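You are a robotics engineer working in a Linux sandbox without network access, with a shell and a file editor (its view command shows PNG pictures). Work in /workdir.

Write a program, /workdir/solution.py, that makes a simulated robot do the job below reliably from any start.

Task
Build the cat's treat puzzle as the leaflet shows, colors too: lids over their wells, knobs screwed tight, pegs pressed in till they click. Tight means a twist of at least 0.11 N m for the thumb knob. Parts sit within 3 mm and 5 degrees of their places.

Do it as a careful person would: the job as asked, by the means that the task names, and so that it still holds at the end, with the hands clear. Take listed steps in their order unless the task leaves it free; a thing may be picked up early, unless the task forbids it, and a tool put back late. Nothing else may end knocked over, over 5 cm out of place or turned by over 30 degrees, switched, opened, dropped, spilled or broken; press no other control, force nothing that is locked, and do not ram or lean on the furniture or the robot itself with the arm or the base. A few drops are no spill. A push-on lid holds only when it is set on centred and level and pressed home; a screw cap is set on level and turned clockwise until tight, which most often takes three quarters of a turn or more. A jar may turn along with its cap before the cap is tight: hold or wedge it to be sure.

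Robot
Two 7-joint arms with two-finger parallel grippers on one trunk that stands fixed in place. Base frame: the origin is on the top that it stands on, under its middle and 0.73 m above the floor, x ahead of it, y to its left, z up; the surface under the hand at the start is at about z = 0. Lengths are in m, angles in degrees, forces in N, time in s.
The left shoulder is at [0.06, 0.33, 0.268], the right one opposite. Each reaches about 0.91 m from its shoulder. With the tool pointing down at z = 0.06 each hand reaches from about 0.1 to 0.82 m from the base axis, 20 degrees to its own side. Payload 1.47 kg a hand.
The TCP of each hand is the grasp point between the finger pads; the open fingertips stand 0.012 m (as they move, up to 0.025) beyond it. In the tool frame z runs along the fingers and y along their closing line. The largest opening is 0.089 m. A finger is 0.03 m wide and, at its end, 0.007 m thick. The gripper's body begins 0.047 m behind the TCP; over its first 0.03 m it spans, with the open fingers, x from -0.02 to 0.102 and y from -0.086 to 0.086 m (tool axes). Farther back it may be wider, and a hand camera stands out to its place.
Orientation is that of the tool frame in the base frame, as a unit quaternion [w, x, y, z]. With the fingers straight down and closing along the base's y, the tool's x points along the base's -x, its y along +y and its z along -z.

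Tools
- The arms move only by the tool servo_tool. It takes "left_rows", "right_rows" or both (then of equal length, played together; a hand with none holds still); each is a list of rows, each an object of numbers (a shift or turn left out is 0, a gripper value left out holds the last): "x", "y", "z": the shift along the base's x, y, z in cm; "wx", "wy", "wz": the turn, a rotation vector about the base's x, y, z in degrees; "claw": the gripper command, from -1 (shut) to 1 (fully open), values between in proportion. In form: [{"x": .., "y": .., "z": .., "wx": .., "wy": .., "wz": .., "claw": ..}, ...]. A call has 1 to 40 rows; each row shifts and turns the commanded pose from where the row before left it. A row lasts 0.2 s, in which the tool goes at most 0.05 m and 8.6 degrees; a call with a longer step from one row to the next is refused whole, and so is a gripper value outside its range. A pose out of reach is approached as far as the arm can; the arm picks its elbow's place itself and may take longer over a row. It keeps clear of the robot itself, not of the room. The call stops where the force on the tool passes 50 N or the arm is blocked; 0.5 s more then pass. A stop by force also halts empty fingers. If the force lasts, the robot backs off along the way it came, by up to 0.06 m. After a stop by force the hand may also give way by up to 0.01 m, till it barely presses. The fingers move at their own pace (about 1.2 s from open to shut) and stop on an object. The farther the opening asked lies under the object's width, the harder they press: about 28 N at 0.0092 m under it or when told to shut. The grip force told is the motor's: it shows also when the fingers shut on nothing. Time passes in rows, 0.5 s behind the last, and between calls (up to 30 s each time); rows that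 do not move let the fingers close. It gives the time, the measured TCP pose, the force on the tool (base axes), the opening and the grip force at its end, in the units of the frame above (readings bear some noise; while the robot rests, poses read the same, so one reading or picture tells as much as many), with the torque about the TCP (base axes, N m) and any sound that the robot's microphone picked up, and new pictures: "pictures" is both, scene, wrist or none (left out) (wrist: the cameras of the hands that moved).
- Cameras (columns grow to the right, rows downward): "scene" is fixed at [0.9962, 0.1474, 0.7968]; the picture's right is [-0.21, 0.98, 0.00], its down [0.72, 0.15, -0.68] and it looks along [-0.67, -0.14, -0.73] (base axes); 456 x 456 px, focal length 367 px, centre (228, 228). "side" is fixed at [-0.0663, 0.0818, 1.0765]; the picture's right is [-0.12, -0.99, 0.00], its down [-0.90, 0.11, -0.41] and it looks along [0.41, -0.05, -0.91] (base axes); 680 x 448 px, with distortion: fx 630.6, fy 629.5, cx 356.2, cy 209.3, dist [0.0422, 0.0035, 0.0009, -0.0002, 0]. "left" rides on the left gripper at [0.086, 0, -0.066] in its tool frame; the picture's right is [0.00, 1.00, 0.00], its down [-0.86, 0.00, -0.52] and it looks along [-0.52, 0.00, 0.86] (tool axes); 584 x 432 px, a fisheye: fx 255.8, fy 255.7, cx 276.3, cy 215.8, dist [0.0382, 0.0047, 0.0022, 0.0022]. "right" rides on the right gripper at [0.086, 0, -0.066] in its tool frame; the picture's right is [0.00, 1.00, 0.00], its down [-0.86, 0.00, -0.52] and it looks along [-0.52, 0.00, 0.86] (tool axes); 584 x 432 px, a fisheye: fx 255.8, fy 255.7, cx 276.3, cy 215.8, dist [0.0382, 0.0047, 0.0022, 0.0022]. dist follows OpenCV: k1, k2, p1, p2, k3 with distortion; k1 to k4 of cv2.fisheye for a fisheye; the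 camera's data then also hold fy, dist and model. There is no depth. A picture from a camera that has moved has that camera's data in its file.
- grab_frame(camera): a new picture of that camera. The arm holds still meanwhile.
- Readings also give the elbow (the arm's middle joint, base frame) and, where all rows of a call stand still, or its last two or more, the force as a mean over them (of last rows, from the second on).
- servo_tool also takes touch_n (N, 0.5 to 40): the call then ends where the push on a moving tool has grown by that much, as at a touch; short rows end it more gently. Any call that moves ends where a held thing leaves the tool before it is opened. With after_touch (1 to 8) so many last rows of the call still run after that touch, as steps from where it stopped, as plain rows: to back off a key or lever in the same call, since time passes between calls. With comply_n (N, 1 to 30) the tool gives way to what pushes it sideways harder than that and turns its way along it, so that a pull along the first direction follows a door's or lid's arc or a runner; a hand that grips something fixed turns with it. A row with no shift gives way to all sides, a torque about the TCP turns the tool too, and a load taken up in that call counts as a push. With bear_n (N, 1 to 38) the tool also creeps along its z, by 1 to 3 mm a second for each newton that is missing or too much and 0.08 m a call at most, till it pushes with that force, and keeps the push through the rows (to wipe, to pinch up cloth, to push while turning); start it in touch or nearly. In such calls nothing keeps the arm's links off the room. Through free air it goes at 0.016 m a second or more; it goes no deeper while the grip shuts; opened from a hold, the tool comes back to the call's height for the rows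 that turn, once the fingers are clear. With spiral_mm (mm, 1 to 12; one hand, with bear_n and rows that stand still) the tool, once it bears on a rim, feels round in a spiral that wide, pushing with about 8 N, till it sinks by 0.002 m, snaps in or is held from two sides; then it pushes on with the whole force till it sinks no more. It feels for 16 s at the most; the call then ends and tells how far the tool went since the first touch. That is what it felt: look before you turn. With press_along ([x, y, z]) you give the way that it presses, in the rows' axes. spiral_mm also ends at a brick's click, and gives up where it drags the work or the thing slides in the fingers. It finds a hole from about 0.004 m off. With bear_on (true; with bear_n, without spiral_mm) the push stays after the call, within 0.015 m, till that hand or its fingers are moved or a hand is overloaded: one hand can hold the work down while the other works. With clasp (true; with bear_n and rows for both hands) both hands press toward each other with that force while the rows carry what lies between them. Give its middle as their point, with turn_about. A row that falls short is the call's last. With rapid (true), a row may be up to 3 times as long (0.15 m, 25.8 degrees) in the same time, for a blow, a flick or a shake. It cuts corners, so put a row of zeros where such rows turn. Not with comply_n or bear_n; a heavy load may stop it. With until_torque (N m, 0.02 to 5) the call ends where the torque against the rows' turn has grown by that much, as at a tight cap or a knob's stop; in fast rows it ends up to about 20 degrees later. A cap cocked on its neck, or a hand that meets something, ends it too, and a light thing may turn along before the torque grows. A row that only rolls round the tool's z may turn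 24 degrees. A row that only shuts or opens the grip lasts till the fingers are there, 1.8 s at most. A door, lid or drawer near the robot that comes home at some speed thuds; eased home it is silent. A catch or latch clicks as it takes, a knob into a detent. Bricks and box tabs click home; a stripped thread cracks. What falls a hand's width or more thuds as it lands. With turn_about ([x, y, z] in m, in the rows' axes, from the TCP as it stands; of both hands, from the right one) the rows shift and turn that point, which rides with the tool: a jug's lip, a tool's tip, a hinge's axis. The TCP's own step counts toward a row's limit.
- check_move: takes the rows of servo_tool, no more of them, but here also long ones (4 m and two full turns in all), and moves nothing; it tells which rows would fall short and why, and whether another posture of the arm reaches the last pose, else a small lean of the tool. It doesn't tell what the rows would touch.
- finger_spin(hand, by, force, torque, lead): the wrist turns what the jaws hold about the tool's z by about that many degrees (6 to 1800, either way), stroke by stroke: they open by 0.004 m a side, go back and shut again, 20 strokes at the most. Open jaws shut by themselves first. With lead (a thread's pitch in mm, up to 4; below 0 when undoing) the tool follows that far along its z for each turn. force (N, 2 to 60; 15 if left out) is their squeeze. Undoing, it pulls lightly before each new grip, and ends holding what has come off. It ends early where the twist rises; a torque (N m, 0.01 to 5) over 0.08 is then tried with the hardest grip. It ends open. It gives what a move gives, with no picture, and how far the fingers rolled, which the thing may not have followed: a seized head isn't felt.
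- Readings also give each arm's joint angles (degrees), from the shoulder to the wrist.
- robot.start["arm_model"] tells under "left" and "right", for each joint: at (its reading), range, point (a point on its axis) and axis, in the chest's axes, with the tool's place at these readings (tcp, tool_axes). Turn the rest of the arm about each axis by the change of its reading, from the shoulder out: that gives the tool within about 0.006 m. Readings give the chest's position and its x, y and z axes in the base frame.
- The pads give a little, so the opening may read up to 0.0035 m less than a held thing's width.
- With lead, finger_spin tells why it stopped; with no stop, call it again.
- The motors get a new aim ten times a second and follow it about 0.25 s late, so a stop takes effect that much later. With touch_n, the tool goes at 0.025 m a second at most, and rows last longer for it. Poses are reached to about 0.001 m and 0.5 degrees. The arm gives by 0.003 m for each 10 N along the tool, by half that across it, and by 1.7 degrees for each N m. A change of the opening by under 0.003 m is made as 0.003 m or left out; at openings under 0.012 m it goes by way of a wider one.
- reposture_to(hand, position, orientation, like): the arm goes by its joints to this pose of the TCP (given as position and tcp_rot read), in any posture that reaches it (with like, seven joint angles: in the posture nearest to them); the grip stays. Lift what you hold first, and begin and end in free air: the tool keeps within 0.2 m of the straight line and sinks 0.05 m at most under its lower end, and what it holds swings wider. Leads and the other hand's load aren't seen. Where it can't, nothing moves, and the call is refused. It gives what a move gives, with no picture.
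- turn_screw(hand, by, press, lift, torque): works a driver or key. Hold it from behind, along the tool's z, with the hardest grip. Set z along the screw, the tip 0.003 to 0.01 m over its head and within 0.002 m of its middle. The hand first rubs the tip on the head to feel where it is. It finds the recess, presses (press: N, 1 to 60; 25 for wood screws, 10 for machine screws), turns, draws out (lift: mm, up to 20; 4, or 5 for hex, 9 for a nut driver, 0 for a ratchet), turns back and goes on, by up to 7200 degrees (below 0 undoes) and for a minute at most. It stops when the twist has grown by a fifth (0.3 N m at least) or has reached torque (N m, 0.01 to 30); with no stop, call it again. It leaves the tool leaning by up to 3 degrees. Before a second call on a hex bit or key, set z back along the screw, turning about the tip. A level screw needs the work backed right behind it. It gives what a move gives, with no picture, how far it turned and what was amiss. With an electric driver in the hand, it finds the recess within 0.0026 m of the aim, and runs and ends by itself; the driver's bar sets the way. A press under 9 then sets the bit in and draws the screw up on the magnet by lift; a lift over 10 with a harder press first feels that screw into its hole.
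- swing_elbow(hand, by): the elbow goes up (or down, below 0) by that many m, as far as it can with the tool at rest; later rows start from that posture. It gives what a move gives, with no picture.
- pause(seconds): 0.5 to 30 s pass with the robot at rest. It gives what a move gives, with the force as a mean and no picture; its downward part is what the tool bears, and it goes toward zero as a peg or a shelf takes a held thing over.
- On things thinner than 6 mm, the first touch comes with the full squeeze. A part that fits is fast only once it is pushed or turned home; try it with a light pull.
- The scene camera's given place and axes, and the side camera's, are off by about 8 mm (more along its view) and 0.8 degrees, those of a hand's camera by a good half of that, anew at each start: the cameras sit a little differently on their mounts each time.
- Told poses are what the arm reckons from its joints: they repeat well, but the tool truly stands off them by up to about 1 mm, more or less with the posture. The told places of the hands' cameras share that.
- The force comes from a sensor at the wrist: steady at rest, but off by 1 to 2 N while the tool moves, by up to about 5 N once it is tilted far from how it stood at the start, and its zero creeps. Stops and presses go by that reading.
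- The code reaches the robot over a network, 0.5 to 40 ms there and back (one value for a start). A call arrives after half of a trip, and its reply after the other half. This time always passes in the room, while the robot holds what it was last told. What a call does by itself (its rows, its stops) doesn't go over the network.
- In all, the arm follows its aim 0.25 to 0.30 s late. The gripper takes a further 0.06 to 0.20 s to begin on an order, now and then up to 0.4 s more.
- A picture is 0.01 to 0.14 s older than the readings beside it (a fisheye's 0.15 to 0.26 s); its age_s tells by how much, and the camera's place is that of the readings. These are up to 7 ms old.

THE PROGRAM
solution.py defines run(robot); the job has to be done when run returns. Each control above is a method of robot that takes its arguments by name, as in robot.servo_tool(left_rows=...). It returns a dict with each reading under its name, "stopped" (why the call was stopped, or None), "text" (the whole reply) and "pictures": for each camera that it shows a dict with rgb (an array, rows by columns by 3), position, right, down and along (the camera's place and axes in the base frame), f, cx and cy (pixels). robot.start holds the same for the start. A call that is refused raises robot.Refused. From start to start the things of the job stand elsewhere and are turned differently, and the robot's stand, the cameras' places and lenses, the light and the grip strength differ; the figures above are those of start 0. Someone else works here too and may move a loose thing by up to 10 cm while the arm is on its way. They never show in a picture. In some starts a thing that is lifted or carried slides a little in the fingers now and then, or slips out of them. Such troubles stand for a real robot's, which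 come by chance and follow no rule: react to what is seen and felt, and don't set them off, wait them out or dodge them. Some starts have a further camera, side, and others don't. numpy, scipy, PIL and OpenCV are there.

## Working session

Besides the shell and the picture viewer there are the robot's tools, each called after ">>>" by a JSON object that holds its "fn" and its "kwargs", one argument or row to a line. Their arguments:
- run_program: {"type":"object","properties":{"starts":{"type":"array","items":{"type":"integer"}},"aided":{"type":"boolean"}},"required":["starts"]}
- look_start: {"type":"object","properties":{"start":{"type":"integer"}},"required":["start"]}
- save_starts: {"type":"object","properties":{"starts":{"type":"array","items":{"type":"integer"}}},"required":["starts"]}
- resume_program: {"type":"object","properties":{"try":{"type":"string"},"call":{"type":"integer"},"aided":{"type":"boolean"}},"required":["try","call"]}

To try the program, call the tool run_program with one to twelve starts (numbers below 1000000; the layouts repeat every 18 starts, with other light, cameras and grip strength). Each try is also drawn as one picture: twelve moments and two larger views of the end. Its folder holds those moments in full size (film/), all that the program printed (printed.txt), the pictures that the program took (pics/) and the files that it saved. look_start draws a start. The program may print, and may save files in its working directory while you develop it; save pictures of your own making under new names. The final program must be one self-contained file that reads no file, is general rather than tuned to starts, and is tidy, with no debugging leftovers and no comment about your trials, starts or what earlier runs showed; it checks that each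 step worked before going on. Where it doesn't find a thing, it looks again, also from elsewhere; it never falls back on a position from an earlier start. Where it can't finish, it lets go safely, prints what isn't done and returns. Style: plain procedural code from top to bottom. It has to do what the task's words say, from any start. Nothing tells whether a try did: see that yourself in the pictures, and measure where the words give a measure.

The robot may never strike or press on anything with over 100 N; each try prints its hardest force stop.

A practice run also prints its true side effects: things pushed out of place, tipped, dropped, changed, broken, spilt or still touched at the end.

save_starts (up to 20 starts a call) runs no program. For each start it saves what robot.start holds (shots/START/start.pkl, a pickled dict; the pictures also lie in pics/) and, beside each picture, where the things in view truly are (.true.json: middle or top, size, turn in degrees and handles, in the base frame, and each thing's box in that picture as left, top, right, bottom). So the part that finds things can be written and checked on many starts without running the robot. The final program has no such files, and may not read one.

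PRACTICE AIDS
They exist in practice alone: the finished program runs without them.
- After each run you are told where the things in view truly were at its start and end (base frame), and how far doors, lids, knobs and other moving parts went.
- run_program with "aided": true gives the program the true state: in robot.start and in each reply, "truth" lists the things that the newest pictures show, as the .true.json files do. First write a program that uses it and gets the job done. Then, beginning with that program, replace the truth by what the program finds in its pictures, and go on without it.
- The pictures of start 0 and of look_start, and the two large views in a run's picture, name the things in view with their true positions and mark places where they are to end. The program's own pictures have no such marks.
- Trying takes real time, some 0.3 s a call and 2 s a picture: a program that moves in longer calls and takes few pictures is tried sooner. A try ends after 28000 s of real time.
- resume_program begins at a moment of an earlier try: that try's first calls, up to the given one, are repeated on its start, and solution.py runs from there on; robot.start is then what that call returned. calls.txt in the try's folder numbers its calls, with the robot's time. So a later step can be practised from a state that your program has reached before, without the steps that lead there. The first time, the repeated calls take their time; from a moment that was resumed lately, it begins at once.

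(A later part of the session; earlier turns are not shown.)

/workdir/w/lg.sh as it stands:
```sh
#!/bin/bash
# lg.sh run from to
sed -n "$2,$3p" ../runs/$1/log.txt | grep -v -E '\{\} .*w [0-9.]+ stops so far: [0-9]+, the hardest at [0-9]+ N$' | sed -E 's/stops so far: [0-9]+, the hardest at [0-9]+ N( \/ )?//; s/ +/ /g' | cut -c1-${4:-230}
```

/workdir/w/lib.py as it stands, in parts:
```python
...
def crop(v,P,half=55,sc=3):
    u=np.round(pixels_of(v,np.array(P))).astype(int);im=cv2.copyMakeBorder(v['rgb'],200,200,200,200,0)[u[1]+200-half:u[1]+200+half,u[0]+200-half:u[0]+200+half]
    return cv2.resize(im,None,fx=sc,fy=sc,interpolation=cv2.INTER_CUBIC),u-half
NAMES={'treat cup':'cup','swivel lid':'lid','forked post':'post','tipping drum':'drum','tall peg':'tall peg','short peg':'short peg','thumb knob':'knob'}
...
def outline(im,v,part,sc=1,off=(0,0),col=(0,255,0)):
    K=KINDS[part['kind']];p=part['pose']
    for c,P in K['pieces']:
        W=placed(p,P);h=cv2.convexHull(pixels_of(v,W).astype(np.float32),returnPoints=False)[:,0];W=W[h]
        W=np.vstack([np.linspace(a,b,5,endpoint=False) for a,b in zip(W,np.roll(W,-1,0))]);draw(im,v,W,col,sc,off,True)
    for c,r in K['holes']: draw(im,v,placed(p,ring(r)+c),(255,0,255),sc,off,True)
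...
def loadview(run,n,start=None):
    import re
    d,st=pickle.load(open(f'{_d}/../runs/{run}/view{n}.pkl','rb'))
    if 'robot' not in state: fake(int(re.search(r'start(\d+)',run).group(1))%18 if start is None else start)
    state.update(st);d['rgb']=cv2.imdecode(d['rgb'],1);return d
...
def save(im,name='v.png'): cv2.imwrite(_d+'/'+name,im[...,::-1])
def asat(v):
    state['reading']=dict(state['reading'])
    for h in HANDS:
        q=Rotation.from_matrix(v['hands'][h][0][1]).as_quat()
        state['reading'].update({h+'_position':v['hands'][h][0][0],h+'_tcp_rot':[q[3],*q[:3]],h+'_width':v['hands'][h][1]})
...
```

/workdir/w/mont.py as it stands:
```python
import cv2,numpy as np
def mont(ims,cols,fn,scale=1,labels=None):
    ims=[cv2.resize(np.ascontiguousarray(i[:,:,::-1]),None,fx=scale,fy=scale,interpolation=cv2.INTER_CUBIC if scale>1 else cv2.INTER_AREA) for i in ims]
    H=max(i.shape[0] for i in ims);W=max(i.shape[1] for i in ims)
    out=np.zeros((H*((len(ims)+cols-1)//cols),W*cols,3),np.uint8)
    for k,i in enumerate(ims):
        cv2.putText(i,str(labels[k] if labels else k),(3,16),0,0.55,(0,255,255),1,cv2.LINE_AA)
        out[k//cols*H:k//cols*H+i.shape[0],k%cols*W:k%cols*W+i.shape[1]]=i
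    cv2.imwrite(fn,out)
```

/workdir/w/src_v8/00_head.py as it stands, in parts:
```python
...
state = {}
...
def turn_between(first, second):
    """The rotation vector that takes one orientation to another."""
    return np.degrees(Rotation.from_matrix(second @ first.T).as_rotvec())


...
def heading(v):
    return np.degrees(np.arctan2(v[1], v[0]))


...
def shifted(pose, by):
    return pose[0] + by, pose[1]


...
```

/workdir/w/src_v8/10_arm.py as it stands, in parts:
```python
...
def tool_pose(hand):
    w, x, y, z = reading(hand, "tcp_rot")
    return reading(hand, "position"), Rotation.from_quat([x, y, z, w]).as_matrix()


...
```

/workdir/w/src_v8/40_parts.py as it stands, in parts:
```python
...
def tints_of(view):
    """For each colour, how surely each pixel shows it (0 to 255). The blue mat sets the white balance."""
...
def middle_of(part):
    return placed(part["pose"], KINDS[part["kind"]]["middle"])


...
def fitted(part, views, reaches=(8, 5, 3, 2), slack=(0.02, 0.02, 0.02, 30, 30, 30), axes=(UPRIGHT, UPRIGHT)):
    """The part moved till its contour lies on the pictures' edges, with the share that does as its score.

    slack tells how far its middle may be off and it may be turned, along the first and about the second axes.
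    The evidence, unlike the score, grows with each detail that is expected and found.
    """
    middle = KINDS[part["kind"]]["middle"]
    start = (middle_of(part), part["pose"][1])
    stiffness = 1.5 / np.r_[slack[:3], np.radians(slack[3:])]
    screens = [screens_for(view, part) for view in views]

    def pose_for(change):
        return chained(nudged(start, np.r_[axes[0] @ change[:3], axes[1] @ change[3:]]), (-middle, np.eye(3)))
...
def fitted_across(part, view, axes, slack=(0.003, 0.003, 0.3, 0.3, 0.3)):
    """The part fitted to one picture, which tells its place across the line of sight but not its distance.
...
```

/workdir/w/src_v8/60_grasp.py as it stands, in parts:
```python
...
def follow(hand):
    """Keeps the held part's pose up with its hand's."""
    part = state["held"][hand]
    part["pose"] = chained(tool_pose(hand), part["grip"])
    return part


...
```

```bash
cd /workdir/w && ./lg.sh 048_start2029 339 405 200; echo ......; ./lg.sh 048_start2026 92 126 200
```

```text
 233 679.0 > build (<step cup red [-0.062 0.1 -0.014]>)
 233 679.0 best_grasp left <red cup [0.2284 0.074 0.0293] tilt1.8 yaw17.7> <build w0.042 c0.11 room6.6 op0.054> [[0.2293 0.0738 0.057 ] tilt1.8 yaw47.7]
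 233 679.0 > pick (left,<red cup [0.2284 0.074 0.0293] tilt1.8 yaw17.7>,<step cup red [-0.062 0.1 -0.014]>,<build w0.042 c0.11 room6.6 op0.054>)
 235 685.0 * swing_elbow right {'hand': 'right', 'by': 0.05485976328678799} [ 0.3995 -0.4293 0.2996] F [0.5 0.1 0.1] w 0.0363 
 238 689.9 shoot left 53
 238 689.9 fit best_fit [0.56] 52 moved [-0.5 0.3 -0.8] [ 0.8 -1.3 -0.8]
 238 689.9 fit best_fit [0.35] 10 moved [ 0.5 -1.7 1.7] [-0. -3.5 4.2]
 238 689.9 fit confirmed [0.49] 38 moved [-0.7 1.1 -0. ] [ 0.1 0. 12.1]
 238 689.9 confirmed True <red cup [0.2279 0.0744 0.0285] tilt1.3 yaw16.9>
 238 689.9 best_grasp left <red cup [0.2279 0.0744 0.0285] tilt1.3 yaw16.9> <build w0.042 c0.01 room7.3 op0.054> [[0.2281 0.0738 0.0563] tilt1.3 yaw46.9]
 241 695.2 shoot left 54
 241 695.2 fit best_fit [0.56 0.53] 100 moved [ 0.3 -0.1 0.2] [ 0.3 -1.2 7.2]
 241 695.2 fit best_fit [0.3 0.3] 6 moved [ 0.7 -0.1 1.8] [ 0.7 -5.6 3.2]
 241 695.2 fit confirmed [0.51 0.48] 79 moved [-0.1 0.2 0.7] [ 0.1 -0. 16. ]
 241 695.2 confirmed True <red cup [0.2281 0.0744 0.0282] tilt0.1 yaw40.1>
 241 695.2 best_grasp left <red cup [0.2281 0.0744 0.0282] tilt0.1 yaw40.1> <build w0.042 c0.02 room8.8 op0.054> [[0.2281 0.0744 0.0559] tilt0.1 yaw40.1]
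 241 695.2 > close_on (left,<red cup [0.2281 0.0744 0.0282] tilt0.1 yaw40.1>,<build w0.042 c0.02 room8.8 op0.054>)
 245 701.2 * servo_tool left {'touch_n': 4} [0.2281 0.0753 0.0549] F [-0.2 0.1 0.2] w 0.054 
 246 703.1 < close_on True cpu0.0 grip [ 0.418 0. 46.0396] axis [ 0.0022 0.0026 -1. ] x [-1. 0.0089 -0.0022]
 246 703.1 > lift (left,0.025)
 247 704.6 < lift True cpu0.0 
 247 704.6 < pick <build w0.042 c0.02 room8.8 op0.054> cpu0.7 
 247 704.6 > set_in (left,<step cup red [-0.062 0.1 -0.014]>)
 247 704.6 > line_up (left,<step cup red [-0.062 0.1 -0.014]>)
 250 708.5 shoot left 55
 250 708.5 fit fitted_across [0.18] -22 moved [-0.8 -2. -1.6] [ 0. 0. -0.]
 250 708.5 fit fitted_across [0.23] -12 moved [-1.3 -0.7 -1.4] [-2. 3.4 -0. ]
 250 708.5 measure_grip True grip [-15.714 0.4441 59.5786] axis [ 0.0774 0.0031 -0.997 ] x [-0.997 0.0089 -0.0773]
 250 708.5 rims [140] of [155]
 250 708.5 measure_base True [0.3665 0.0504 0.0343] [-0. -0.03 -0.16]
 253 711.8 shoot left 56
 253 711.8 fit fitted_across [0.28] -1 moved [-0. 0. -0.] [-0. -0. 0.]
 253 711.8 fit fitted_across [0.28] -1 moved [-0. 0. -0.] [ 0. -0.1 0. ]
 253 711.8 measure_grip True grip [-19.7259 0.4151 62.9818] axis [-0.0112 0.0035 -0.9999] x [-0.9999 0.009 0.0113]
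 253 711.8 rims [179] of [202]
 253 711.8 measure_base True [0.3663 0.0504 0.0339] [-0. -0.03 -0.22]
 258 716.1 shoot left 57
 258 716.1 fit fitted_across [0.42] 28 moved [0. 0. 0.] [ 0. -0. 0.]
 258 716.1 fit fitted_across [0.43] 30 moved [0. 0. 0.] [ 0. -0.1 -0. ]
 258 716.1 measure_grip True grip [-19.7338 0.416 62.9784] axis [-0.011 0.0034 -0.9999] x [-0.9999 0.009 0.011 ]
 258 716.1 rims [166] of [193]
 258 716.1 measure_base True [0.3663 0.0501 0.0346] [-0. -0.03 -0.25]
 261 718.9 < line_up [[-0.062 0.1 -0.014] tilt180.0 yaw-150.0] cpu1.9 
 261 718.9 > lower_in (left,[[-0.062 0.1 -0.014] tilt180.0 yaw-150.0],<step cup red [-0.062 0.1 -0.014]>)
 261 718.9 height_over 17.2
 262 721.4 * servo_tool left {'touch_n': 4} [0.2876 0.1398 0.0804] F [-0.1 0.1 0.8] w 0.042 stopped in row 8 (left hand): TOUCH
 262 721.4 height_over -3.0
 262 721.4 height_over -3.0
 262 721.4 height_over -3.0
 262 721.4 < lower_in True cpu0.0 
 264 724.3 > sits_right (left,<red cup [0.3047 0.1504 0.0395] tilt0.0 yaw29.7>)
 266 725.4 shoot left 58
 269 729.6 shoot left 59
 269 729.6 rims [231, 104] of [258, 116]
 269 729.6 measure_base True [0.3663 0.0502 0.0347] [-0.09 -0.03 -0.23]
 269 729.6 fit sits_right [0.21 0.09] -38 moved [-2.9 -2.1 0. ] [-0. -0. -9.]
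 269 729.6 fit best_fit [0.2 0.09] -40 moved [-2.5 -1.8 -0.7] [ 0.7 1.7 -1.2]
 269 729.6 fit best_fit [0.25 0.06] -13 moved [-7.2 -5.8 2.1] [ 2.3 1.4 -2.4]
 272 733.8 shoot left 60
 272 733.8 rims [232, 103, 114] of [258, 116, 153]
 272 733.8 measure_base True [0.3661 0.0503 0.0346] [-0.09 -0.03 -0.22]
 272 733.8 fit sits_right [0.2 0.1 0.1] -77 moved [-2.7 -2.2 0. ] [-0. -0. -9.8]
 272 733.8 fit best_fit [0.21 0.1 0.1 ] -73 moved [-1.5 -1.5 -1.5] [-1.2 -1.2 -8. ]
 272 733.8 fit best_fit [0.14 0.08 0.12] -29 moved [-3.5 -2.6 0.5] [ 3.8 0.8 -0.9]
 272 733.8 < sits_right False cpu2.0 
 272 733.8 doubt DOUBT <red cup [0.3045 0.1505 0.0393] tilt0.1 yaw29.8>
 272 733.8 < set_in False cpu3.9 
......
 87 156.6 > line_up (right,<step lid teal [0.002 0.082 0. ]>)
 91 168.7 shoot right 25
 91 168.7 fit fitted_across [0.21] -14 moved [-0.9 -2.1 -2.5] [-0. -0. 2.9]
 91 168.7 fit fitted_across [0.22] -14 moved [-1.1 -2. -2.3] [ 1. -0. 3.2]
 91 168.7 measure_grip True grip [ 3.6512 0. 25.691 ] axis [-0.0022 -0.0063 -1. ] x [-1. -0.0017 0.0022]
 91 168.7 rims [195] of [200]
 91 168.7 measure_base True [ 0.3149 -0.0002 0.0342] [-0.04 0.04 -0.01]
 94 171.3 < line_up [[0.002 0.082 0. ] tilt180.0 yaw-90.0] cpu0.6 
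 94 171.3 > lower_in (right,[[0.002 0.082 0. ] tilt180.0 yaw-90.0],<step lid teal [0.002 0.082 0. ]>)
 94 171.3 height_over 26.5
 95 173.7 * servo_tool right {'touch_n': 4} [0.3154 0.0846 0.0667] F [-0.5 -0.6 1.9] w 0.0409 stopped in row 10 (right hand): TOUCH
 95 173.7 height_over 6.9
 95 173.7 > push (right,10)
 96 174.4 p [0.3157 0.0844 0.0667] [-1.3 0.6 6.6]
 97 175.1 p [0.3157 0.0844 0.0667] [-1.2 -1.4 12.4]
 98 176.3 p [0.3167 0.0837 0.0665] [-0.6 0.6 0.8]
 98 176.3 < push None cpu0.0 
 98 176.3 height_over 6.7
 98 176.3 height_over 6.7
 98 176.3 < lower_in True cpu0.0 
 100 178.9 > sits_right (right,<teal lid [0.3169 0.0978 0.0401] tilt0.1 yaw90.0>)
 102 180.0 shoot right 26
 105 185.0 shoot right 27
 105 185.0 rims [199, 301] of [211, 318]
 105 185.0 measure_base True [ 0.3152 -0.0003 0.0342] [-0.05 0.04 -0.04]
 105 185.0 fit sits_right [0.37 0.38] 34 moved [-1.3 -7.3 0.2] [0. 0. 2.1]
 105 185.0 fit best_fit [0.88 0.76] 220 moved [ 0.9 -7.8 12.2] [20.8 2.2 -3.6]
 108 188.6 shoot right 28
 108 188.6 rims [199, 302, 241] of [212, 318, 280]
 108 188.6 measure_base True [ 0.3152 -0.0004 0.0342] [-0.05 0.04 -0.06]
 108 188.6 fit sits_right [0.36 0.37 0.16] 8 moved [-1.3 -7.2 0.3] [0. 0.1 2. ]
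 108 188.6 fit best_fit [0.53 0.68 0.29] 134 moved [ 0.1 -7.1 8.8] [14.3 4.6 -1.6]
 108 188.6 < sits_right False cpu0.8 
 108 188.6 doubt DOUBT <teal lid [0.3173 0.0976 0.0401] tilt0.1 yaw89.9>
 108 188.6 < set_in False cpu1.4 
```

```bash
cd /workdir/w && cat lib.py sets.py | head -120; ls *.py | tr '\n' ' '; ls ../runs | wc -l; ./lg.sh 048_start2023 1085 1142 200
```

```text
import glob,os,pickle,json,time,types
_d=os.path.dirname(os.path.abspath(__file__))
exec(''.join(open(f).read() for f in sorted(glob.glob(_d+'/src/*.py'))))
from mont import mont
np.set_printoptions(precision=4,suppress=True,linewidth=200)
def fake(s):
    st=pickle.load(open(f'{_d}/../shots/{s}/start.pkl','rb'))
    state.update(robot=types.SimpleNamespace(start=st,Refused=KeyError),reading=st,mount={h:np.zeros(6) for h in HANDS},chest=(np.array(st['chest position']),np.array(st['chest axes']).T))
    begin(state['robot'])
    return st
def truth(s):
    T={}
    for f in sorted(glob.glob(f'{_d}/../shots/{s}/pics/*.true.json')):
        for t in json.load(open(f))['things']: T[(t['name'],tuple(t['centre']))]=t
    return list(T.values())
def ortho(v,x0,x1,y0,y1,z,res,grid=None):
    X,Y=np.meshgrid(np.arange(x1,x0,-res),np.arange(y1,y0,-res),indexing='ij')
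    uv=pixels_of(v,np.stack([X,Y,X*0+z],-1)).astype(np.float32)
    im=cv2.remap(v['rgb'],uv[...,0],uv[...,1],cv2.INTER_CUBIC)
    if grid:
        n=int(round(grid/res));im[::n,::4]=(255,0,0);im[::4,::n]=(255,0,0)
    return im
def old(d):
    h=d[1];q=Rotation.from_matrix(d[3][1]).as_quat()
    state['reading']={h+'_position':d[3][0],h+'_tcp_rot':[q[3],*q[:3]],h+'_width':d[4]}
    return as_view(h,d[2])
def draw(im,v,P,col=(0,255,0),sc=1,off=(0,0),line=False):
    uv=(pixels_of(v,P)-off+0.5)*sc-0.5
    if line: cv2.polylines(im,[np.round(uv*16).astype(np.int32)],True,col,1,cv2.LINE_AA,4)
    else:
        for u in uv: cv2.circle(im,tuple(int(a) for a in np.round(u*16)),12,col,-1,cv2.LINE_AA,4)
def tri(obs):
    A=np.zeros((3,3));b=np.zeros(3)
    for v,uv in obs:
        d=rays_of(v,np.array(uv,float));M=np.eye(3)-np.outer(d,d);A+=M;b+=M@v['pose'][0]
    return np.linalg.solve(A,b)
def crop(v,P,half=55,sc=3):
    u=np.round(pixels_of(v,np.array(P))).astype(int);im=cv2.copyMakeBorder(v['rgb'],200,200,200,200,0)[u[1]+200-half:u[1]+200+half,u[0]+200-half:u[0]+200+half]
    return cv2.resize(im,None,fx=sc,fy=sc,interpolation=cv2.INTER_CUBIC),u-half
NAMES={'treat cup':'cup','swivel lid':'lid','forked post':'post','tipping drum':'drum','tall peg':'tall peg','short peg':'short peg','thumb knob':'knob'}
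def true_pose(t):
    k=NAMES[t['name']];c=np.array(t['centre'])
    if 'peg' in k: R=turn(0,0,t['yaw'])@turn(t['tilt'],0,0)
    else: R=turn(0,0,t['yaw']+180*(k=='lid'))
    off=np.array([0.0165 if k=='lid' else 0,0,KINDS[k]['height']/2])
    return c-R@off,R

def outline(im,v,part,sc=1,off=(0,0),col=(0,255,0)):
    K=KINDS[part['kind']];p=part['pose']
    for c,P in K['pieces']:
        W=placed(p,P);h=cv2.convexHull(pixels_of(v,W).astype(np.float32),returnPoints=False)[:,0];W=W[h]
        W=np.vstack([np.linspace(a,b,5,endpoint=False) for a,b in zip(W,np.roll(W,-1,0))]);draw(im,v,W,col,sc,off,True)
    for c,r in K['holes']: draw(im,v,placed(p,ring(r)+c),(255,0,255),sc,off,True)
def shown(v,part,half=65,sc=2):
    im,off=crop(v,middle_of(part),half,sc);outline(im,v,part,sc,off);return im
def versus(part,T):
    c=middle_of(part);t=min([t for t in T if NAMES.get(t['name'])==part['kind']],key=lambda t:np.linalg.norm(c-t['centre']))
    R=part['pose'][1]
    if 'peg' in part['kind']: dy=wrapped(heading(R[:,2])-t['yaw']-90,180);dt=abs(tilt_of(R[:,2])-90)-abs(t['tilt']-90)
    else: dy=0 if part['kind'] in('cup','knob') else wrapped(heading(R[:,0])-t['yaw']-180*(part['kind']=='lid'),360 if part['kind']=='lid' else 180);dt=tilt_of(R[:,2])-t['tilt']
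    return f"{part['kind']:9s} {part['colour']:6s} at {np.array(t['centre'])} err {((c-t['centre'])*1000).round(1)} yaw {dy:.1f} tilt {dt:.1f} score {part.get('score',0):.2f} cover {part.get('cover',0):.2f}"
def load_survey(s):
    fake(s);V,st=pickle.load(open(f'{_d}/../runs/008_start{s}/survey.pkl','rb'));state.update(st);return V

def loadview(run,n,start=None):
    import re
    d,st=pickle.load(open(f'{_d}/../runs/{run}/view{n}.pkl','rb'))
    if 'robot' not in state: fake(int(re.search(r'start(\d+)',run).group(1))%18 if start is None else start)
    state.update(st);d['rgb']=cv2.imdecode(d['rgb'],1);return d
def tilt_of(a): return angle_between(a,UP)
def save(im,name='v.png'): cv2.imwrite(_d+'/'+name,im[...,::-1])
def asat(v):
    state['reading']=dict(state['reading'])
    for h in HANDS:
        q=Rotation.from_matrix(v['hands'][h][0][1]).as_quat()
        state['reading'].update({h+'_position':v['hands'][h][0][0],h+'_tcp_rot':[q[3],*q[:3]],h+'_width':v['hands'][h][1]})
import __main__
class Refused(Exception): pass
__main__.Refused=Refused
def fixtures(): return racks()+leaflet_solids()+uprights()+[solid(state['board'],*b) for b in GEAR]
from lib import *
import re
RUNS=['011_start0']+[f'013_start{s}' for s in (1,2,4,5,6,8,10,12)]
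def pairs(run,kind=None):
    """(view numbers) used in each confirmed / sits_right call"""
    out=[];cur=[];k=None
    for l in open(f'../runs/{run}/log.txt'):
        if '> pick' in l or '> sits_right' in l:
            cur=[];k=re.search(r'<\w+ ([a-z ]+?) \[',l).group(1);mid=np.array(re.search(r'\[(.*?)\]',l).group(1).split(),float);what='pick' if 'pick' in l else 'sit'
        elif ' shoot ' in l and k: cur.append(int(l.split()[-1]))
        elif k and ('< pick' in l or '< sits_right' in l):
            if len(cur)>=2 and (kind is None or kind in k): out.append((what,k,mid,cur[:2]))
            k=None
    return out
def true_part(v,kind,mid):
    c=[t for t in v['truth'] if NAMES.get(t['name'])==kind]
    if not c: return None,None
    t=min(c,key=lambda t:np.linalg.norm(mid-t['centre']))
    p=min([p for p in state['parts'] if p['kind']==kind],key=lambda p:np.linalg.norm(middle_of(p)-t['centre']))
    return p,t
a.py b.py ba.py base.py dev_collect.py dev_e1.py dev_e2.py dev_e3.py dev_e4.py dev_e5.py dev_goals.py dev_k.py dev_log.py dev_post.py dev_r8.py dev_r8b.py dev_r9.py dev_res.py e1.py e10.py e11.py e12.py e13.py e14.py e15.py e16.py e17.py e18.py e19.py e2.py e20.py e21.py e22.py e23.py e24.py e25.py e26.py e27.py e28.py e29.py e3.py e30.py e31.py e4.py e5.py ed.py final_v8.py geo.py grips.py kin.py lib.py mont.py pv.py sets.py shapefit.py sheet.py strip.py t1.py t10.py t100.py t11.py t12.py t13.py t14.py t15.py t2.py t20.py t21.py t22.py t23.py t24.py t25.py t26.py t27.py t28.py t29.py t3.py t30.py t31.py t32.py t33.py t4.py t40.py t41.py t42.py t43.py t44.py t45.py t46.py t47.py t48.py t49.py t5.py t50.py t51.py t52.py t53.py t54.py t55.py t56.py t57.py t58.py t59.py t6.py t60.py t61.py t62.py t63.py t64.py t65.py t66.py t67.py t7.py t70.py t71.py t72.py t73.py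 t74.py t75.py t76.py t77.py t78.py t79.py t8.py t80.py t81.py t82.py t83.py t84.py t85.py t86.py t87.py t88.py t89.py t9.py t90.py t91.py t92.py t93.py t94.py t95.py t96.py t97.py t98.py t99.py 118
 666 1380.4 < lift True cpu0.0 
 666 1380.4 < pick <build w0.042 c0.00 room10.0 op0.054> cpu1.2 
 666 1380.4 > set_in (left,<step drum white [0.068 0.072 0.025]>)
 666 1380.4 > line_up (left,<step drum white [0.068 0.072 0.025]>)
 669 1386.8 shoot left 111
 669 1386.8 fit fitted_across [0.54] 70 moved [ 0.6 0.3 -0.3] [-0. 0.2 0.2]
 669 1386.8 fit fitted_across [0.54] 70 moved [ 0.6 0.3 -0.3] [-0. 0.1 0.2]
 669 1386.8 measure_grip True grip [ 0.303 0.1965 70.6027] axis [-0.0035 -0.0013 -1. ] x [ 1. -0.0001 -0.0035]
 669 1386.8 rims [53] of [53]
 669 1386.8 measure_base True [0.3658 0.0497 0.0341] [-0.5 -0.39 -0.2 ]
 672 1389.6 < line_up [[0.068 0.072 0.025] tilt180.0 yaw-90.0] cpu0.8 
 672 1389.6 > lower_in (left,[[0.068 0.072 0.025] tilt180.0 yaw-90.0],<step drum white [0.068 0.072 0.025]>)
 672 1389.6 height_over 22.1
 673 1391.2 * servo_tool left {'touch_n': 4} [0.4344 0.1223 0.1437] F [0.1 0.2 0.2] w 0.0411 stopped in row 5 (left hand): TOUCH
 673 1391.2 height_over 14.2
 673 1391.2 > push (left,10)
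 674 1391.9 p [0.4321 0.123 0.1408] [0. 0.4 0. ]
 675 1392.7 p [0.433 0.1226 0.138 ] [ 0.1 0.1 -0.6]
 676 1393.4 p [0.4337 0.1236 0.1353] [0.1 0.5 0. ]
 677 1394.2 p [0.4342 0.1218 0.1338] [0.1 0.5 3.6]
 678 1394.9 p [0.4339 0.1223 0.1333] [ 0.2 -0.5 6.4]
 679 1395.7 p [0.4344 0.1224 0.1325] [-0.7 -1.5 11.9]
 680 1396.8 p [0.4339 0.1229 0.1327] [0.4 0.1 1.3]
 680 1396.8 < push None cpu0.0 
 680 1396.8 height_over 3.2
 680 1396.8 height_over 3.2
 680 1396.8 < lower_in True cpu0.0 
 682 1399.5 > sits_right (left,<white drum [0.4336 0.122 0.0942] tilt0.6 yaw89.8>)
 684 1400.7 shoot left 112
 687 1404.7 shoot left 113
 687 1404.7 rims [73, 68] of [74, 74]
 687 1404.7 measure_base True [0.3658 0.0493 0.0339] [-0.5 -0.39 -0.14]
 687 1404.7 fit sits_right [0.47 0.21] 22 moved [ 0.5 -1.9 0.6] [ 0.1 0.1 -0.8]
 687 1404.7 fit best_fit [0.6 0.53] 121 moved [1.2 1.1 3.6] [2.7 0. 0. ]
 687 1404.7 fit best_fit [0.51 0.43] 78 moved [1.2 1.1 3.5] [ 2.5 0. -1.2]
 687 1404.7 fit best_fit [0.46 0.41] 68 moved [1.2 1.1 3.5] [ 2.6 -0. -1.6]
 687 1404.7 fit best_fit [0.44 0.38] 59 moved [1.2 1.1 3.5] [ 2.6 -0. 1.7]
 687 1404.7 fit best_fit [0.45 0.39] 61 moved [1.2 1.1 3.5] [ 2.6 0. -1.6]
 687 1404.7 fit best_fit [0.46 0.41] 66 moved [1.2 1.1 3.5] [ 2.6 0. -2. ]
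 687 1404.7 fit best_fit [0.43 0.41] 60 moved [1.2 1. 3.5] [ 2.4 0.1 -4.9]
 687 1404.7 fit best_fit [0.46 0.42] 66 moved [1.2 1. 3.5] [2.5 0.1 0.6]
 687 1404.7 fit best_fit [0.52 0.44] 80 moved [1.2 1.1 3.5] [2.5 0. 0.2]
 690 1409.1 shoot left 114
 690 1409.1 rims [72, 66, 56] of [74, 75, 63]
 690 1409.1 measure_base True [0.3656 0.0492 0.0339] [-0.5 -0.39 -0.19]
 690 1409.1 fit sits_right [0.36 0.27 0.45] 46 moved [ 0.1 -1.2 1.1] [ 0.1 -0. -0. ]
 690 1409.1 fit best_fit [0.49 0.57 0.5 ] 149 moved [0.7 0.6 3.1] [ 2.8 0.1 -0.4]
 690 1409.1 fit best_fit [0.39 0.44 0.4 ] 81 moved [0.7 0.5 3. ] [2.5 0.2 0.2]
 690 1409.1 fit best_fit [0.35 0.43 0.39] 72 moved [0.7 0.5 3.1] [ 2.5 0.3 -1.8]
 690 1409.1 fit best_fit [0.34 0.4 0.36] 58 moved [0.7 0.5 3.1] [2.5 0.2 0.4]
 690 1409.1 fit best_fit [0.38 0.4 0.32] 55 moved [0.9 0.7 3.1] [ 2.7 0. -1.1]
 690 1409.1 fit best_fit [0.36 0.42 0.35] 61 moved [0.7 0.5 3.1] [ 2.6 0.2 -0.8]
 690 1409.1 fit best_fit [0.32 0.44 0.37] 60 moved [0.6 0.4 3.1] [ 2.4 0.4 -3.3]
 690 1409.1 fit best_fit [0.37 0.45 0.38] 73 moved [0.7 0.5 3.1] [2.5 0.2 0.9]
 690 1409.1 fit best_fit [0.4 0.47 0.41] 88 moved [0.6 0.4 3.1] [2.4 0.3 0.1]
 690 1409.1 < sits_right False cpu2.2 
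 690 1409.1 doubt DOUBT <white drum [0.4334 0.1215 0.094 ] tilt0.6 yaw89.8>
 690 1409.1 < set_in False cpu3.0 
```

```bash
cd /workdir/w && cat > t101.py <<'EOF'
from lib import *
tiles=[]
for run,n in (('048_start2029',55),('048_start2026',25)):
    v=loadview(run,n);asat(v);h=v['hand'];part=follow(h);tool=tool_pose(h)
    T=[t for t in v['truth'] if NAMES.get(t['name'])==part['kind']]
    t=min(T,key=lambda t:np.linalg.norm(middle_of(part)-t['centre']))
    print(run,'true - believed in tool axes',((np.array(t['centre'])-middle_of(part))@tool[1]*1000).round(1),'tilt',t['tilt'],'yaw',t['yaw'],heading(part['pose'][1][:,0]))
    yaw_slack = 10 if part["kind"] in ("lid", "drum") else 0.3
    fit, swung = (fitted_across(part, v, tool[1], (0.003, 0.001, 0.3, swing, yaw_slack)) for swing in (0.3, 10))
    afresh = [fitted(dict(part, pose=shifted(part["pose"], tool[1] @ (x, 0, z))), [v], (8, 4, 3, 2),(0.01, 0.001, 0.01, 0.3, 10, yaw_slack), (tool[1], tool[1])) for x, z in itertools.product((0, -0.008, 0.008), (0, -0.007, 0.007, -0.014, 0.014))]
    for f in [fit,swung]+afresh: print('  ',round(f['score'],2),round(f['evidence']),((middle_of(f)-middle_of(part))@tool[1]*1000).round(1),turn_between(part['pose'][1],f['pose'][1]).round(1))
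    far=max(afresh,key=score_of)
    tp=dict(part,pose=shifted(part['pose'],np.array(t['centre'])-middle_of(part)))
    raw,off=crop(v,middle_of(part),85,2)
    row=[raw]
    for p in (part,tp,far):
        im=raw.copy();outline(im,v,p,2,off);row.append(im)
    w=dict(v,rgb=np.repeat(tints_of(v)[part['colour']][...,None],3,2));row.append(crop(w,middle_of(part),85,2)[0])
    tiles.append(np.hstack(row))
save(np.vstack(tiles),'v101.png')
EOF
python3 t101.py
```

```text
048_start2029 true - believed in tool axes [0.8 0.2 0.1] tilt 0 yaw 164.0 29.945387335803783
   0.18 -22 [ 1.7 -1.3  1.6] [ 0.  0. -0.]
   0.23 -12 [1.5 0.  1.4] [-2.   3.4 -0. ]
   0.27 -4 [-4.1  0.1  5.7] [-0.6  1.  -0. ]
   0.15 -30 [  4.9   1.1 -10.5] [-0.4  0.6 -0. ]
   0.22 -15 [-3.8  0.2  6.4] [ 3.6 -6.4  0. ]
   0.1 -42 [-7.3 -1.2 -9.6] [ 1.8 -3.1  0. ]
   0.12 -32 [-5.5 -0.9 17.1] [ 1.7 -3.   0. ]
   0.26 -6 [-15.6   0.6   9.9] [ 0.8 -1.5  0. ]
   0.12 -37 [-15.    0.4  -6. ] [ 1.8 -3.2  0. ]
   0.33 9 [-14.    0.4  13.1] [ 1.9 -3.5  0. ]
   0.1 -40 [-14.8   0.5  -7.5] [-0.4  0.8 -0. ]
   0.34 11 [-14.7   0.5  13.6] [ 2.1 -3.8  0. ]
   0.2 -20 [3.7 0.2 1.1] [ 2.6 -4.6  0. ]
   0.18 -24 [ 9.1 -0.2 -7.1] [-2.   3.5 -0. ]
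   0.15 -31 [4.1 0.2 6.1] [ 1.1 -2.   0. ]
   0.15 -32 [  6.8   0.9 -13. ] [-0. -0. -0.]
   0.1 -44 [12.4  0.7 11.3] [-0.9  1.5 -0. ]
048_start2026 true - believed in tool axes [ 5.3 -0.7  3.4] tilt 10 yaw -94.0 89.74017934020752
   0.21 -14 [2.1 0.9 2.5] [-0.  -0.   2.9]
   0.22 -14 [2.  1.1 2.3] [ 1.  -0.   3.2]
   0.58 59 [ 4.6 -0.5  4.6] [-10.1   0.   -3.9]
   0.13 -32 [  3.5   0.1 -11.8] [-4.4  0.  -0.7]
   0.58 60 [ 4.5 -0.5  4.7] [-10.    0.   -3.9]
   0.15 -28 [  5.2   0.1 -14.2] [-4.3  0.  -1.4]
   0.38 19 [13.4 -0.2  1.5] [-5.3  0.  -3.8]
   0.21 -13 [-9.8  1.4  7. ] [-7.7  0.  -3.2]
   0.13 -28 [-4.4 -0.5 -7.1] [ 1.9 -0.  10.6]
   0.22 -11 [-7.6 -0.1  9.5] [ 4.3 -0.   4.7]
   0.1 -34 [-10.9  -0.2 -13.5] [ 2.8 -0.   5.9]
   0.58 59 [ 4.4 -0.5  4.7] [-10.   0.  -4.]
   0.37 17 [14.  -0.6  0.9] [-5.8  0.  -2.5]
   0.19 -20 [ 8.8 -0.1 -5.2] [-5.2  0.  -2.3]
   0.37 17 [13.9 -0.6  0.9] [-5.7  0.  -2.5]
   0.1 -36 [  8.4  -0.  -17.9] [-0.6 -0.   3.3]
   0.36 15 [12.5  0.2  2.5] [-4.6  0.  -4.6]
```

View /workdir/w/v101.png

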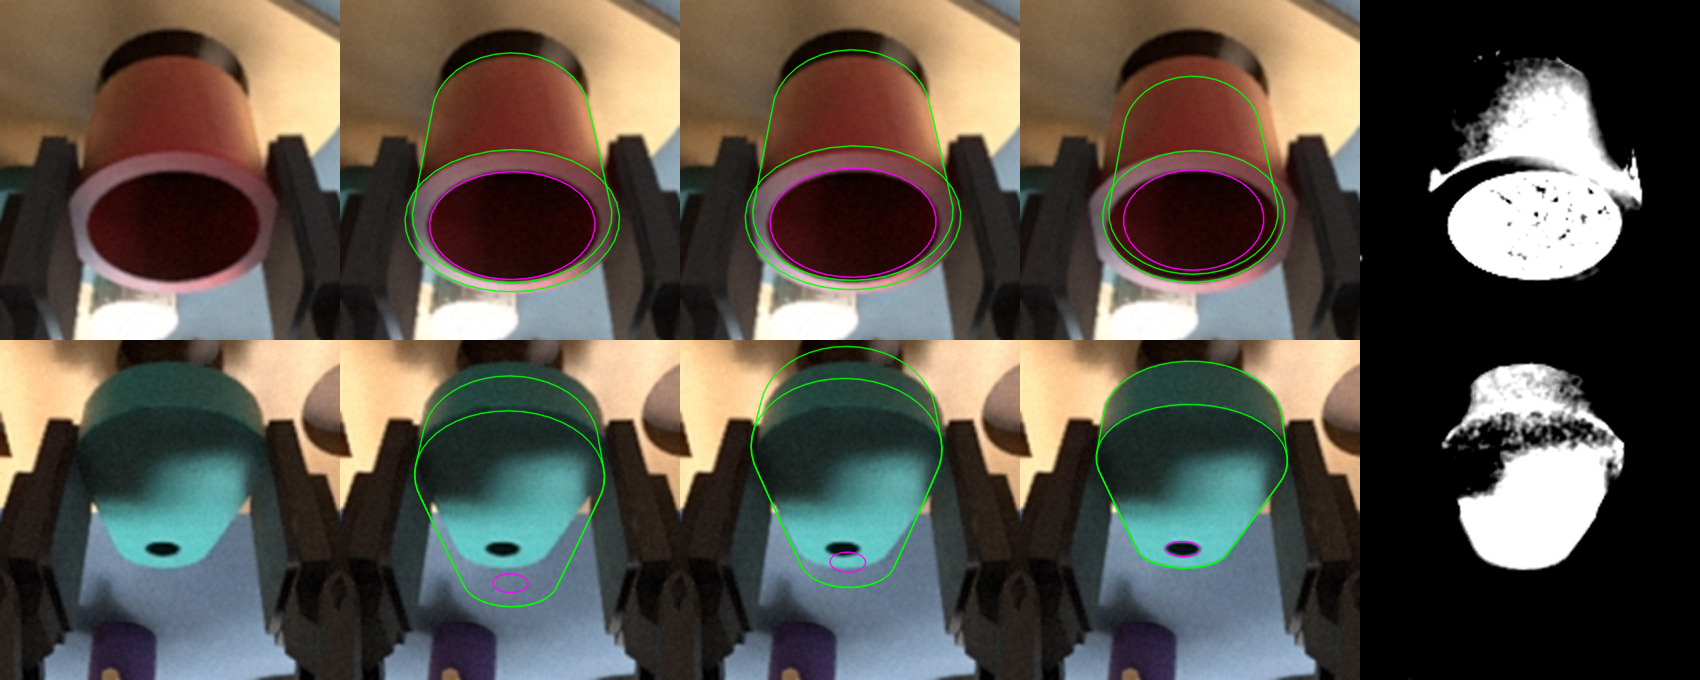

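```bash
cd /workdir/w && cat grips.py | head -40; for r in ../runs/*/; do n=$(ls $r | grep -c '^view'); [ $n -gt 0 ] && echo -n "$(basename $r):$(grep -c 'measure_grip' $r/log.txt) "; done
```

```text
import sys,re
for run in sys.argv[1:]:
    out=[];fits=[];kind='';g0=''
    for l in open(f'../runs/{run}/log.txt'):
        if 'shoot' in l: n=l.split()[-1];fits=[]
        if '> build' in l: kind=re.search(r'<step (.*?) \[',l).group(1)
        if 'fit fitted_across' in l: fits.append((float(re.search(r'\[(.*?)\]',l).group(1)),re.search(r'moved \[(.*?)\]',l).group(1).split()))
        if 'grip [' in l:
            g=[round(float(x),1) for x in re.search(r'grip \[(.*?)\]',l).group(1).split()];ax=[float(x) for x in re.search(r'axis \[(.*?)\]',l).group(1).split()]
            if 'measure_grip' in l:
                d=[round(a-b,1) for a,b in zip(g,g0)];da=round(57.3*sum((a-b)**2 for a,b in zip(ax,a0))**.5)
                out.append(f"{n}:{kind.split()[0][:4]} {fits[0][0]}"+(f"/{max(f[0] for f in fits[1:])}" if fits[1:] else '')+(f" {d}" if max(map(abs,d))>0.9 else '')+(f" {da}deg" if da>1 else '')+(' FAIL' if 'False' in l else ''))
            g0=g;a0=ax
    print(run,' | '.join(out))
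009_start0:248 010_start0:0 011_start0:18 011_start1:25 013_start1:19 013_start10:22 013_start11:0 013_start12:18 013_start2:21 013_start3:0 013_start4:24 013_start5:18 013_start6:20 013_start7:0 013_start8:22 013_start9:0 014_start8:0 015_start11:18 015_start13:18 015_start14:19 015_start3:18 015_start7:18 015_start9:18 015_start900:23 015_start902:86 016_start15:0 017_start1006:4 017_start1107:5 017_start1204:5 017_start1205:1 017_start1405:14 017_start1410:10 018_start1205:19 018_start1403:10 018_start1405:10 018_start1410:10 018_start1501:20 018_start1502:4 018_start1504:4 019_start1205:5 019_start1208:5 019_start1212:21 019_start1502:4 019_start1504:4 019_start1506:5 020_start1212:5 020_start1502:4 020_start1504:4 020_start1509:18 020_start1511:18 021_start15:18 021_start1501:21 021_start1511:18 021_start16:18 021_start17:20 021_start8:16 023_start11:18 023_start13:21 023_start15:20 023_start26:18 023_start4:20 023_start8:16 024_start8:2 029_start1035:2 029_start1237:9 029_start1331:8 029_start1522:4 029_start8:21 029_start933:19 030_start1035:1 045_start2020:13 045_start3022:18 045_start3154:18 045_start3255:19 048_start2023:19 048_start2026:20 048_start2029:27 
```

```bash
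cd /workdir/w && cat > t102.py <<'EOF'
from lib import *
import re,sys
from multiprocessing import Pool
RUNS=[os.path.basename(r) for r in sorted(glob.glob('../runs/*')) if os.path.exists(r+'/view0.pkl') and int(os.path.basename(r)[:3])>=13]
def items(run):
    n=None;out=[]
    for l in open(f'../runs/{run}/log.txt'):
        if ' shoot ' in l: n=int(l.split()[-1])
        if 'measure_grip' in l: out.append(n)
    return out[:30]
def cands(part,v,tool):
    yaw_slack = 10 if part["kind"] in ("lid", "drum") else 0.3
    fit, swung = (fitted_across(part, v, tool[1], (0.003, 0.001, 0.3, swing, yaw_slack)) for swing in (0.3, 10))
    afresh = [fitted(dict(part, pose=shifted(part["pose"], tool[1] @ (x, 0, z))), [v], (8, 4, 3, 2),(0.01, 0.001, 0.01, 0.3, 10, yaw_slack), (tool[1], tool[1])) for x, z in itertools.product((0, -0.008, 0.008), (0, -0.007, 0.007, -0.014, 0.014))]
    return [fit,swung]+afresh
def one(run):
    cv2.setNumThreads(1);out=[]
    for n in items(run):
        try:
            v=loadview(run,n);asat(v);h=v['hand']
            if not v['truth'] or h not in state['held']: continue
            part=follow(h);tool=tool_pose(h)
            T=[t for t in v['truth'] if NAMES.get(t['name'])==part['kind']]
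            if not T: continue
            t=min(T,key=lambda t:np.linalg.norm(middle_of(part)-t['centre']))
            if np.linalg.norm(middle_of(part)-t['centre'])>0.035: continue
            out.append(dict(run=run,n=n,part=dict(part),tool=tool,cam=v['pose'],t=t,fits=cands(part,v,tool)))
        except Exception as e: print(run,n,repr(e))
    return out
if __name__=='__main__':
    with Pool(2) as p: D=sum(p.map(one,RUNS,1),[])
    pickle.dump(D,open(sys.argv[1],'wb'));print(len(D))
EOF
export OMP_NUM_THREADS=1 OPENBLAS_NUM_THREADS=1; time python3 t102.py inhand0.pkl 2>&1 | tail
```

```text
959
real	3m17.203s
user	6m7.775s
sys	0m1.803s
```

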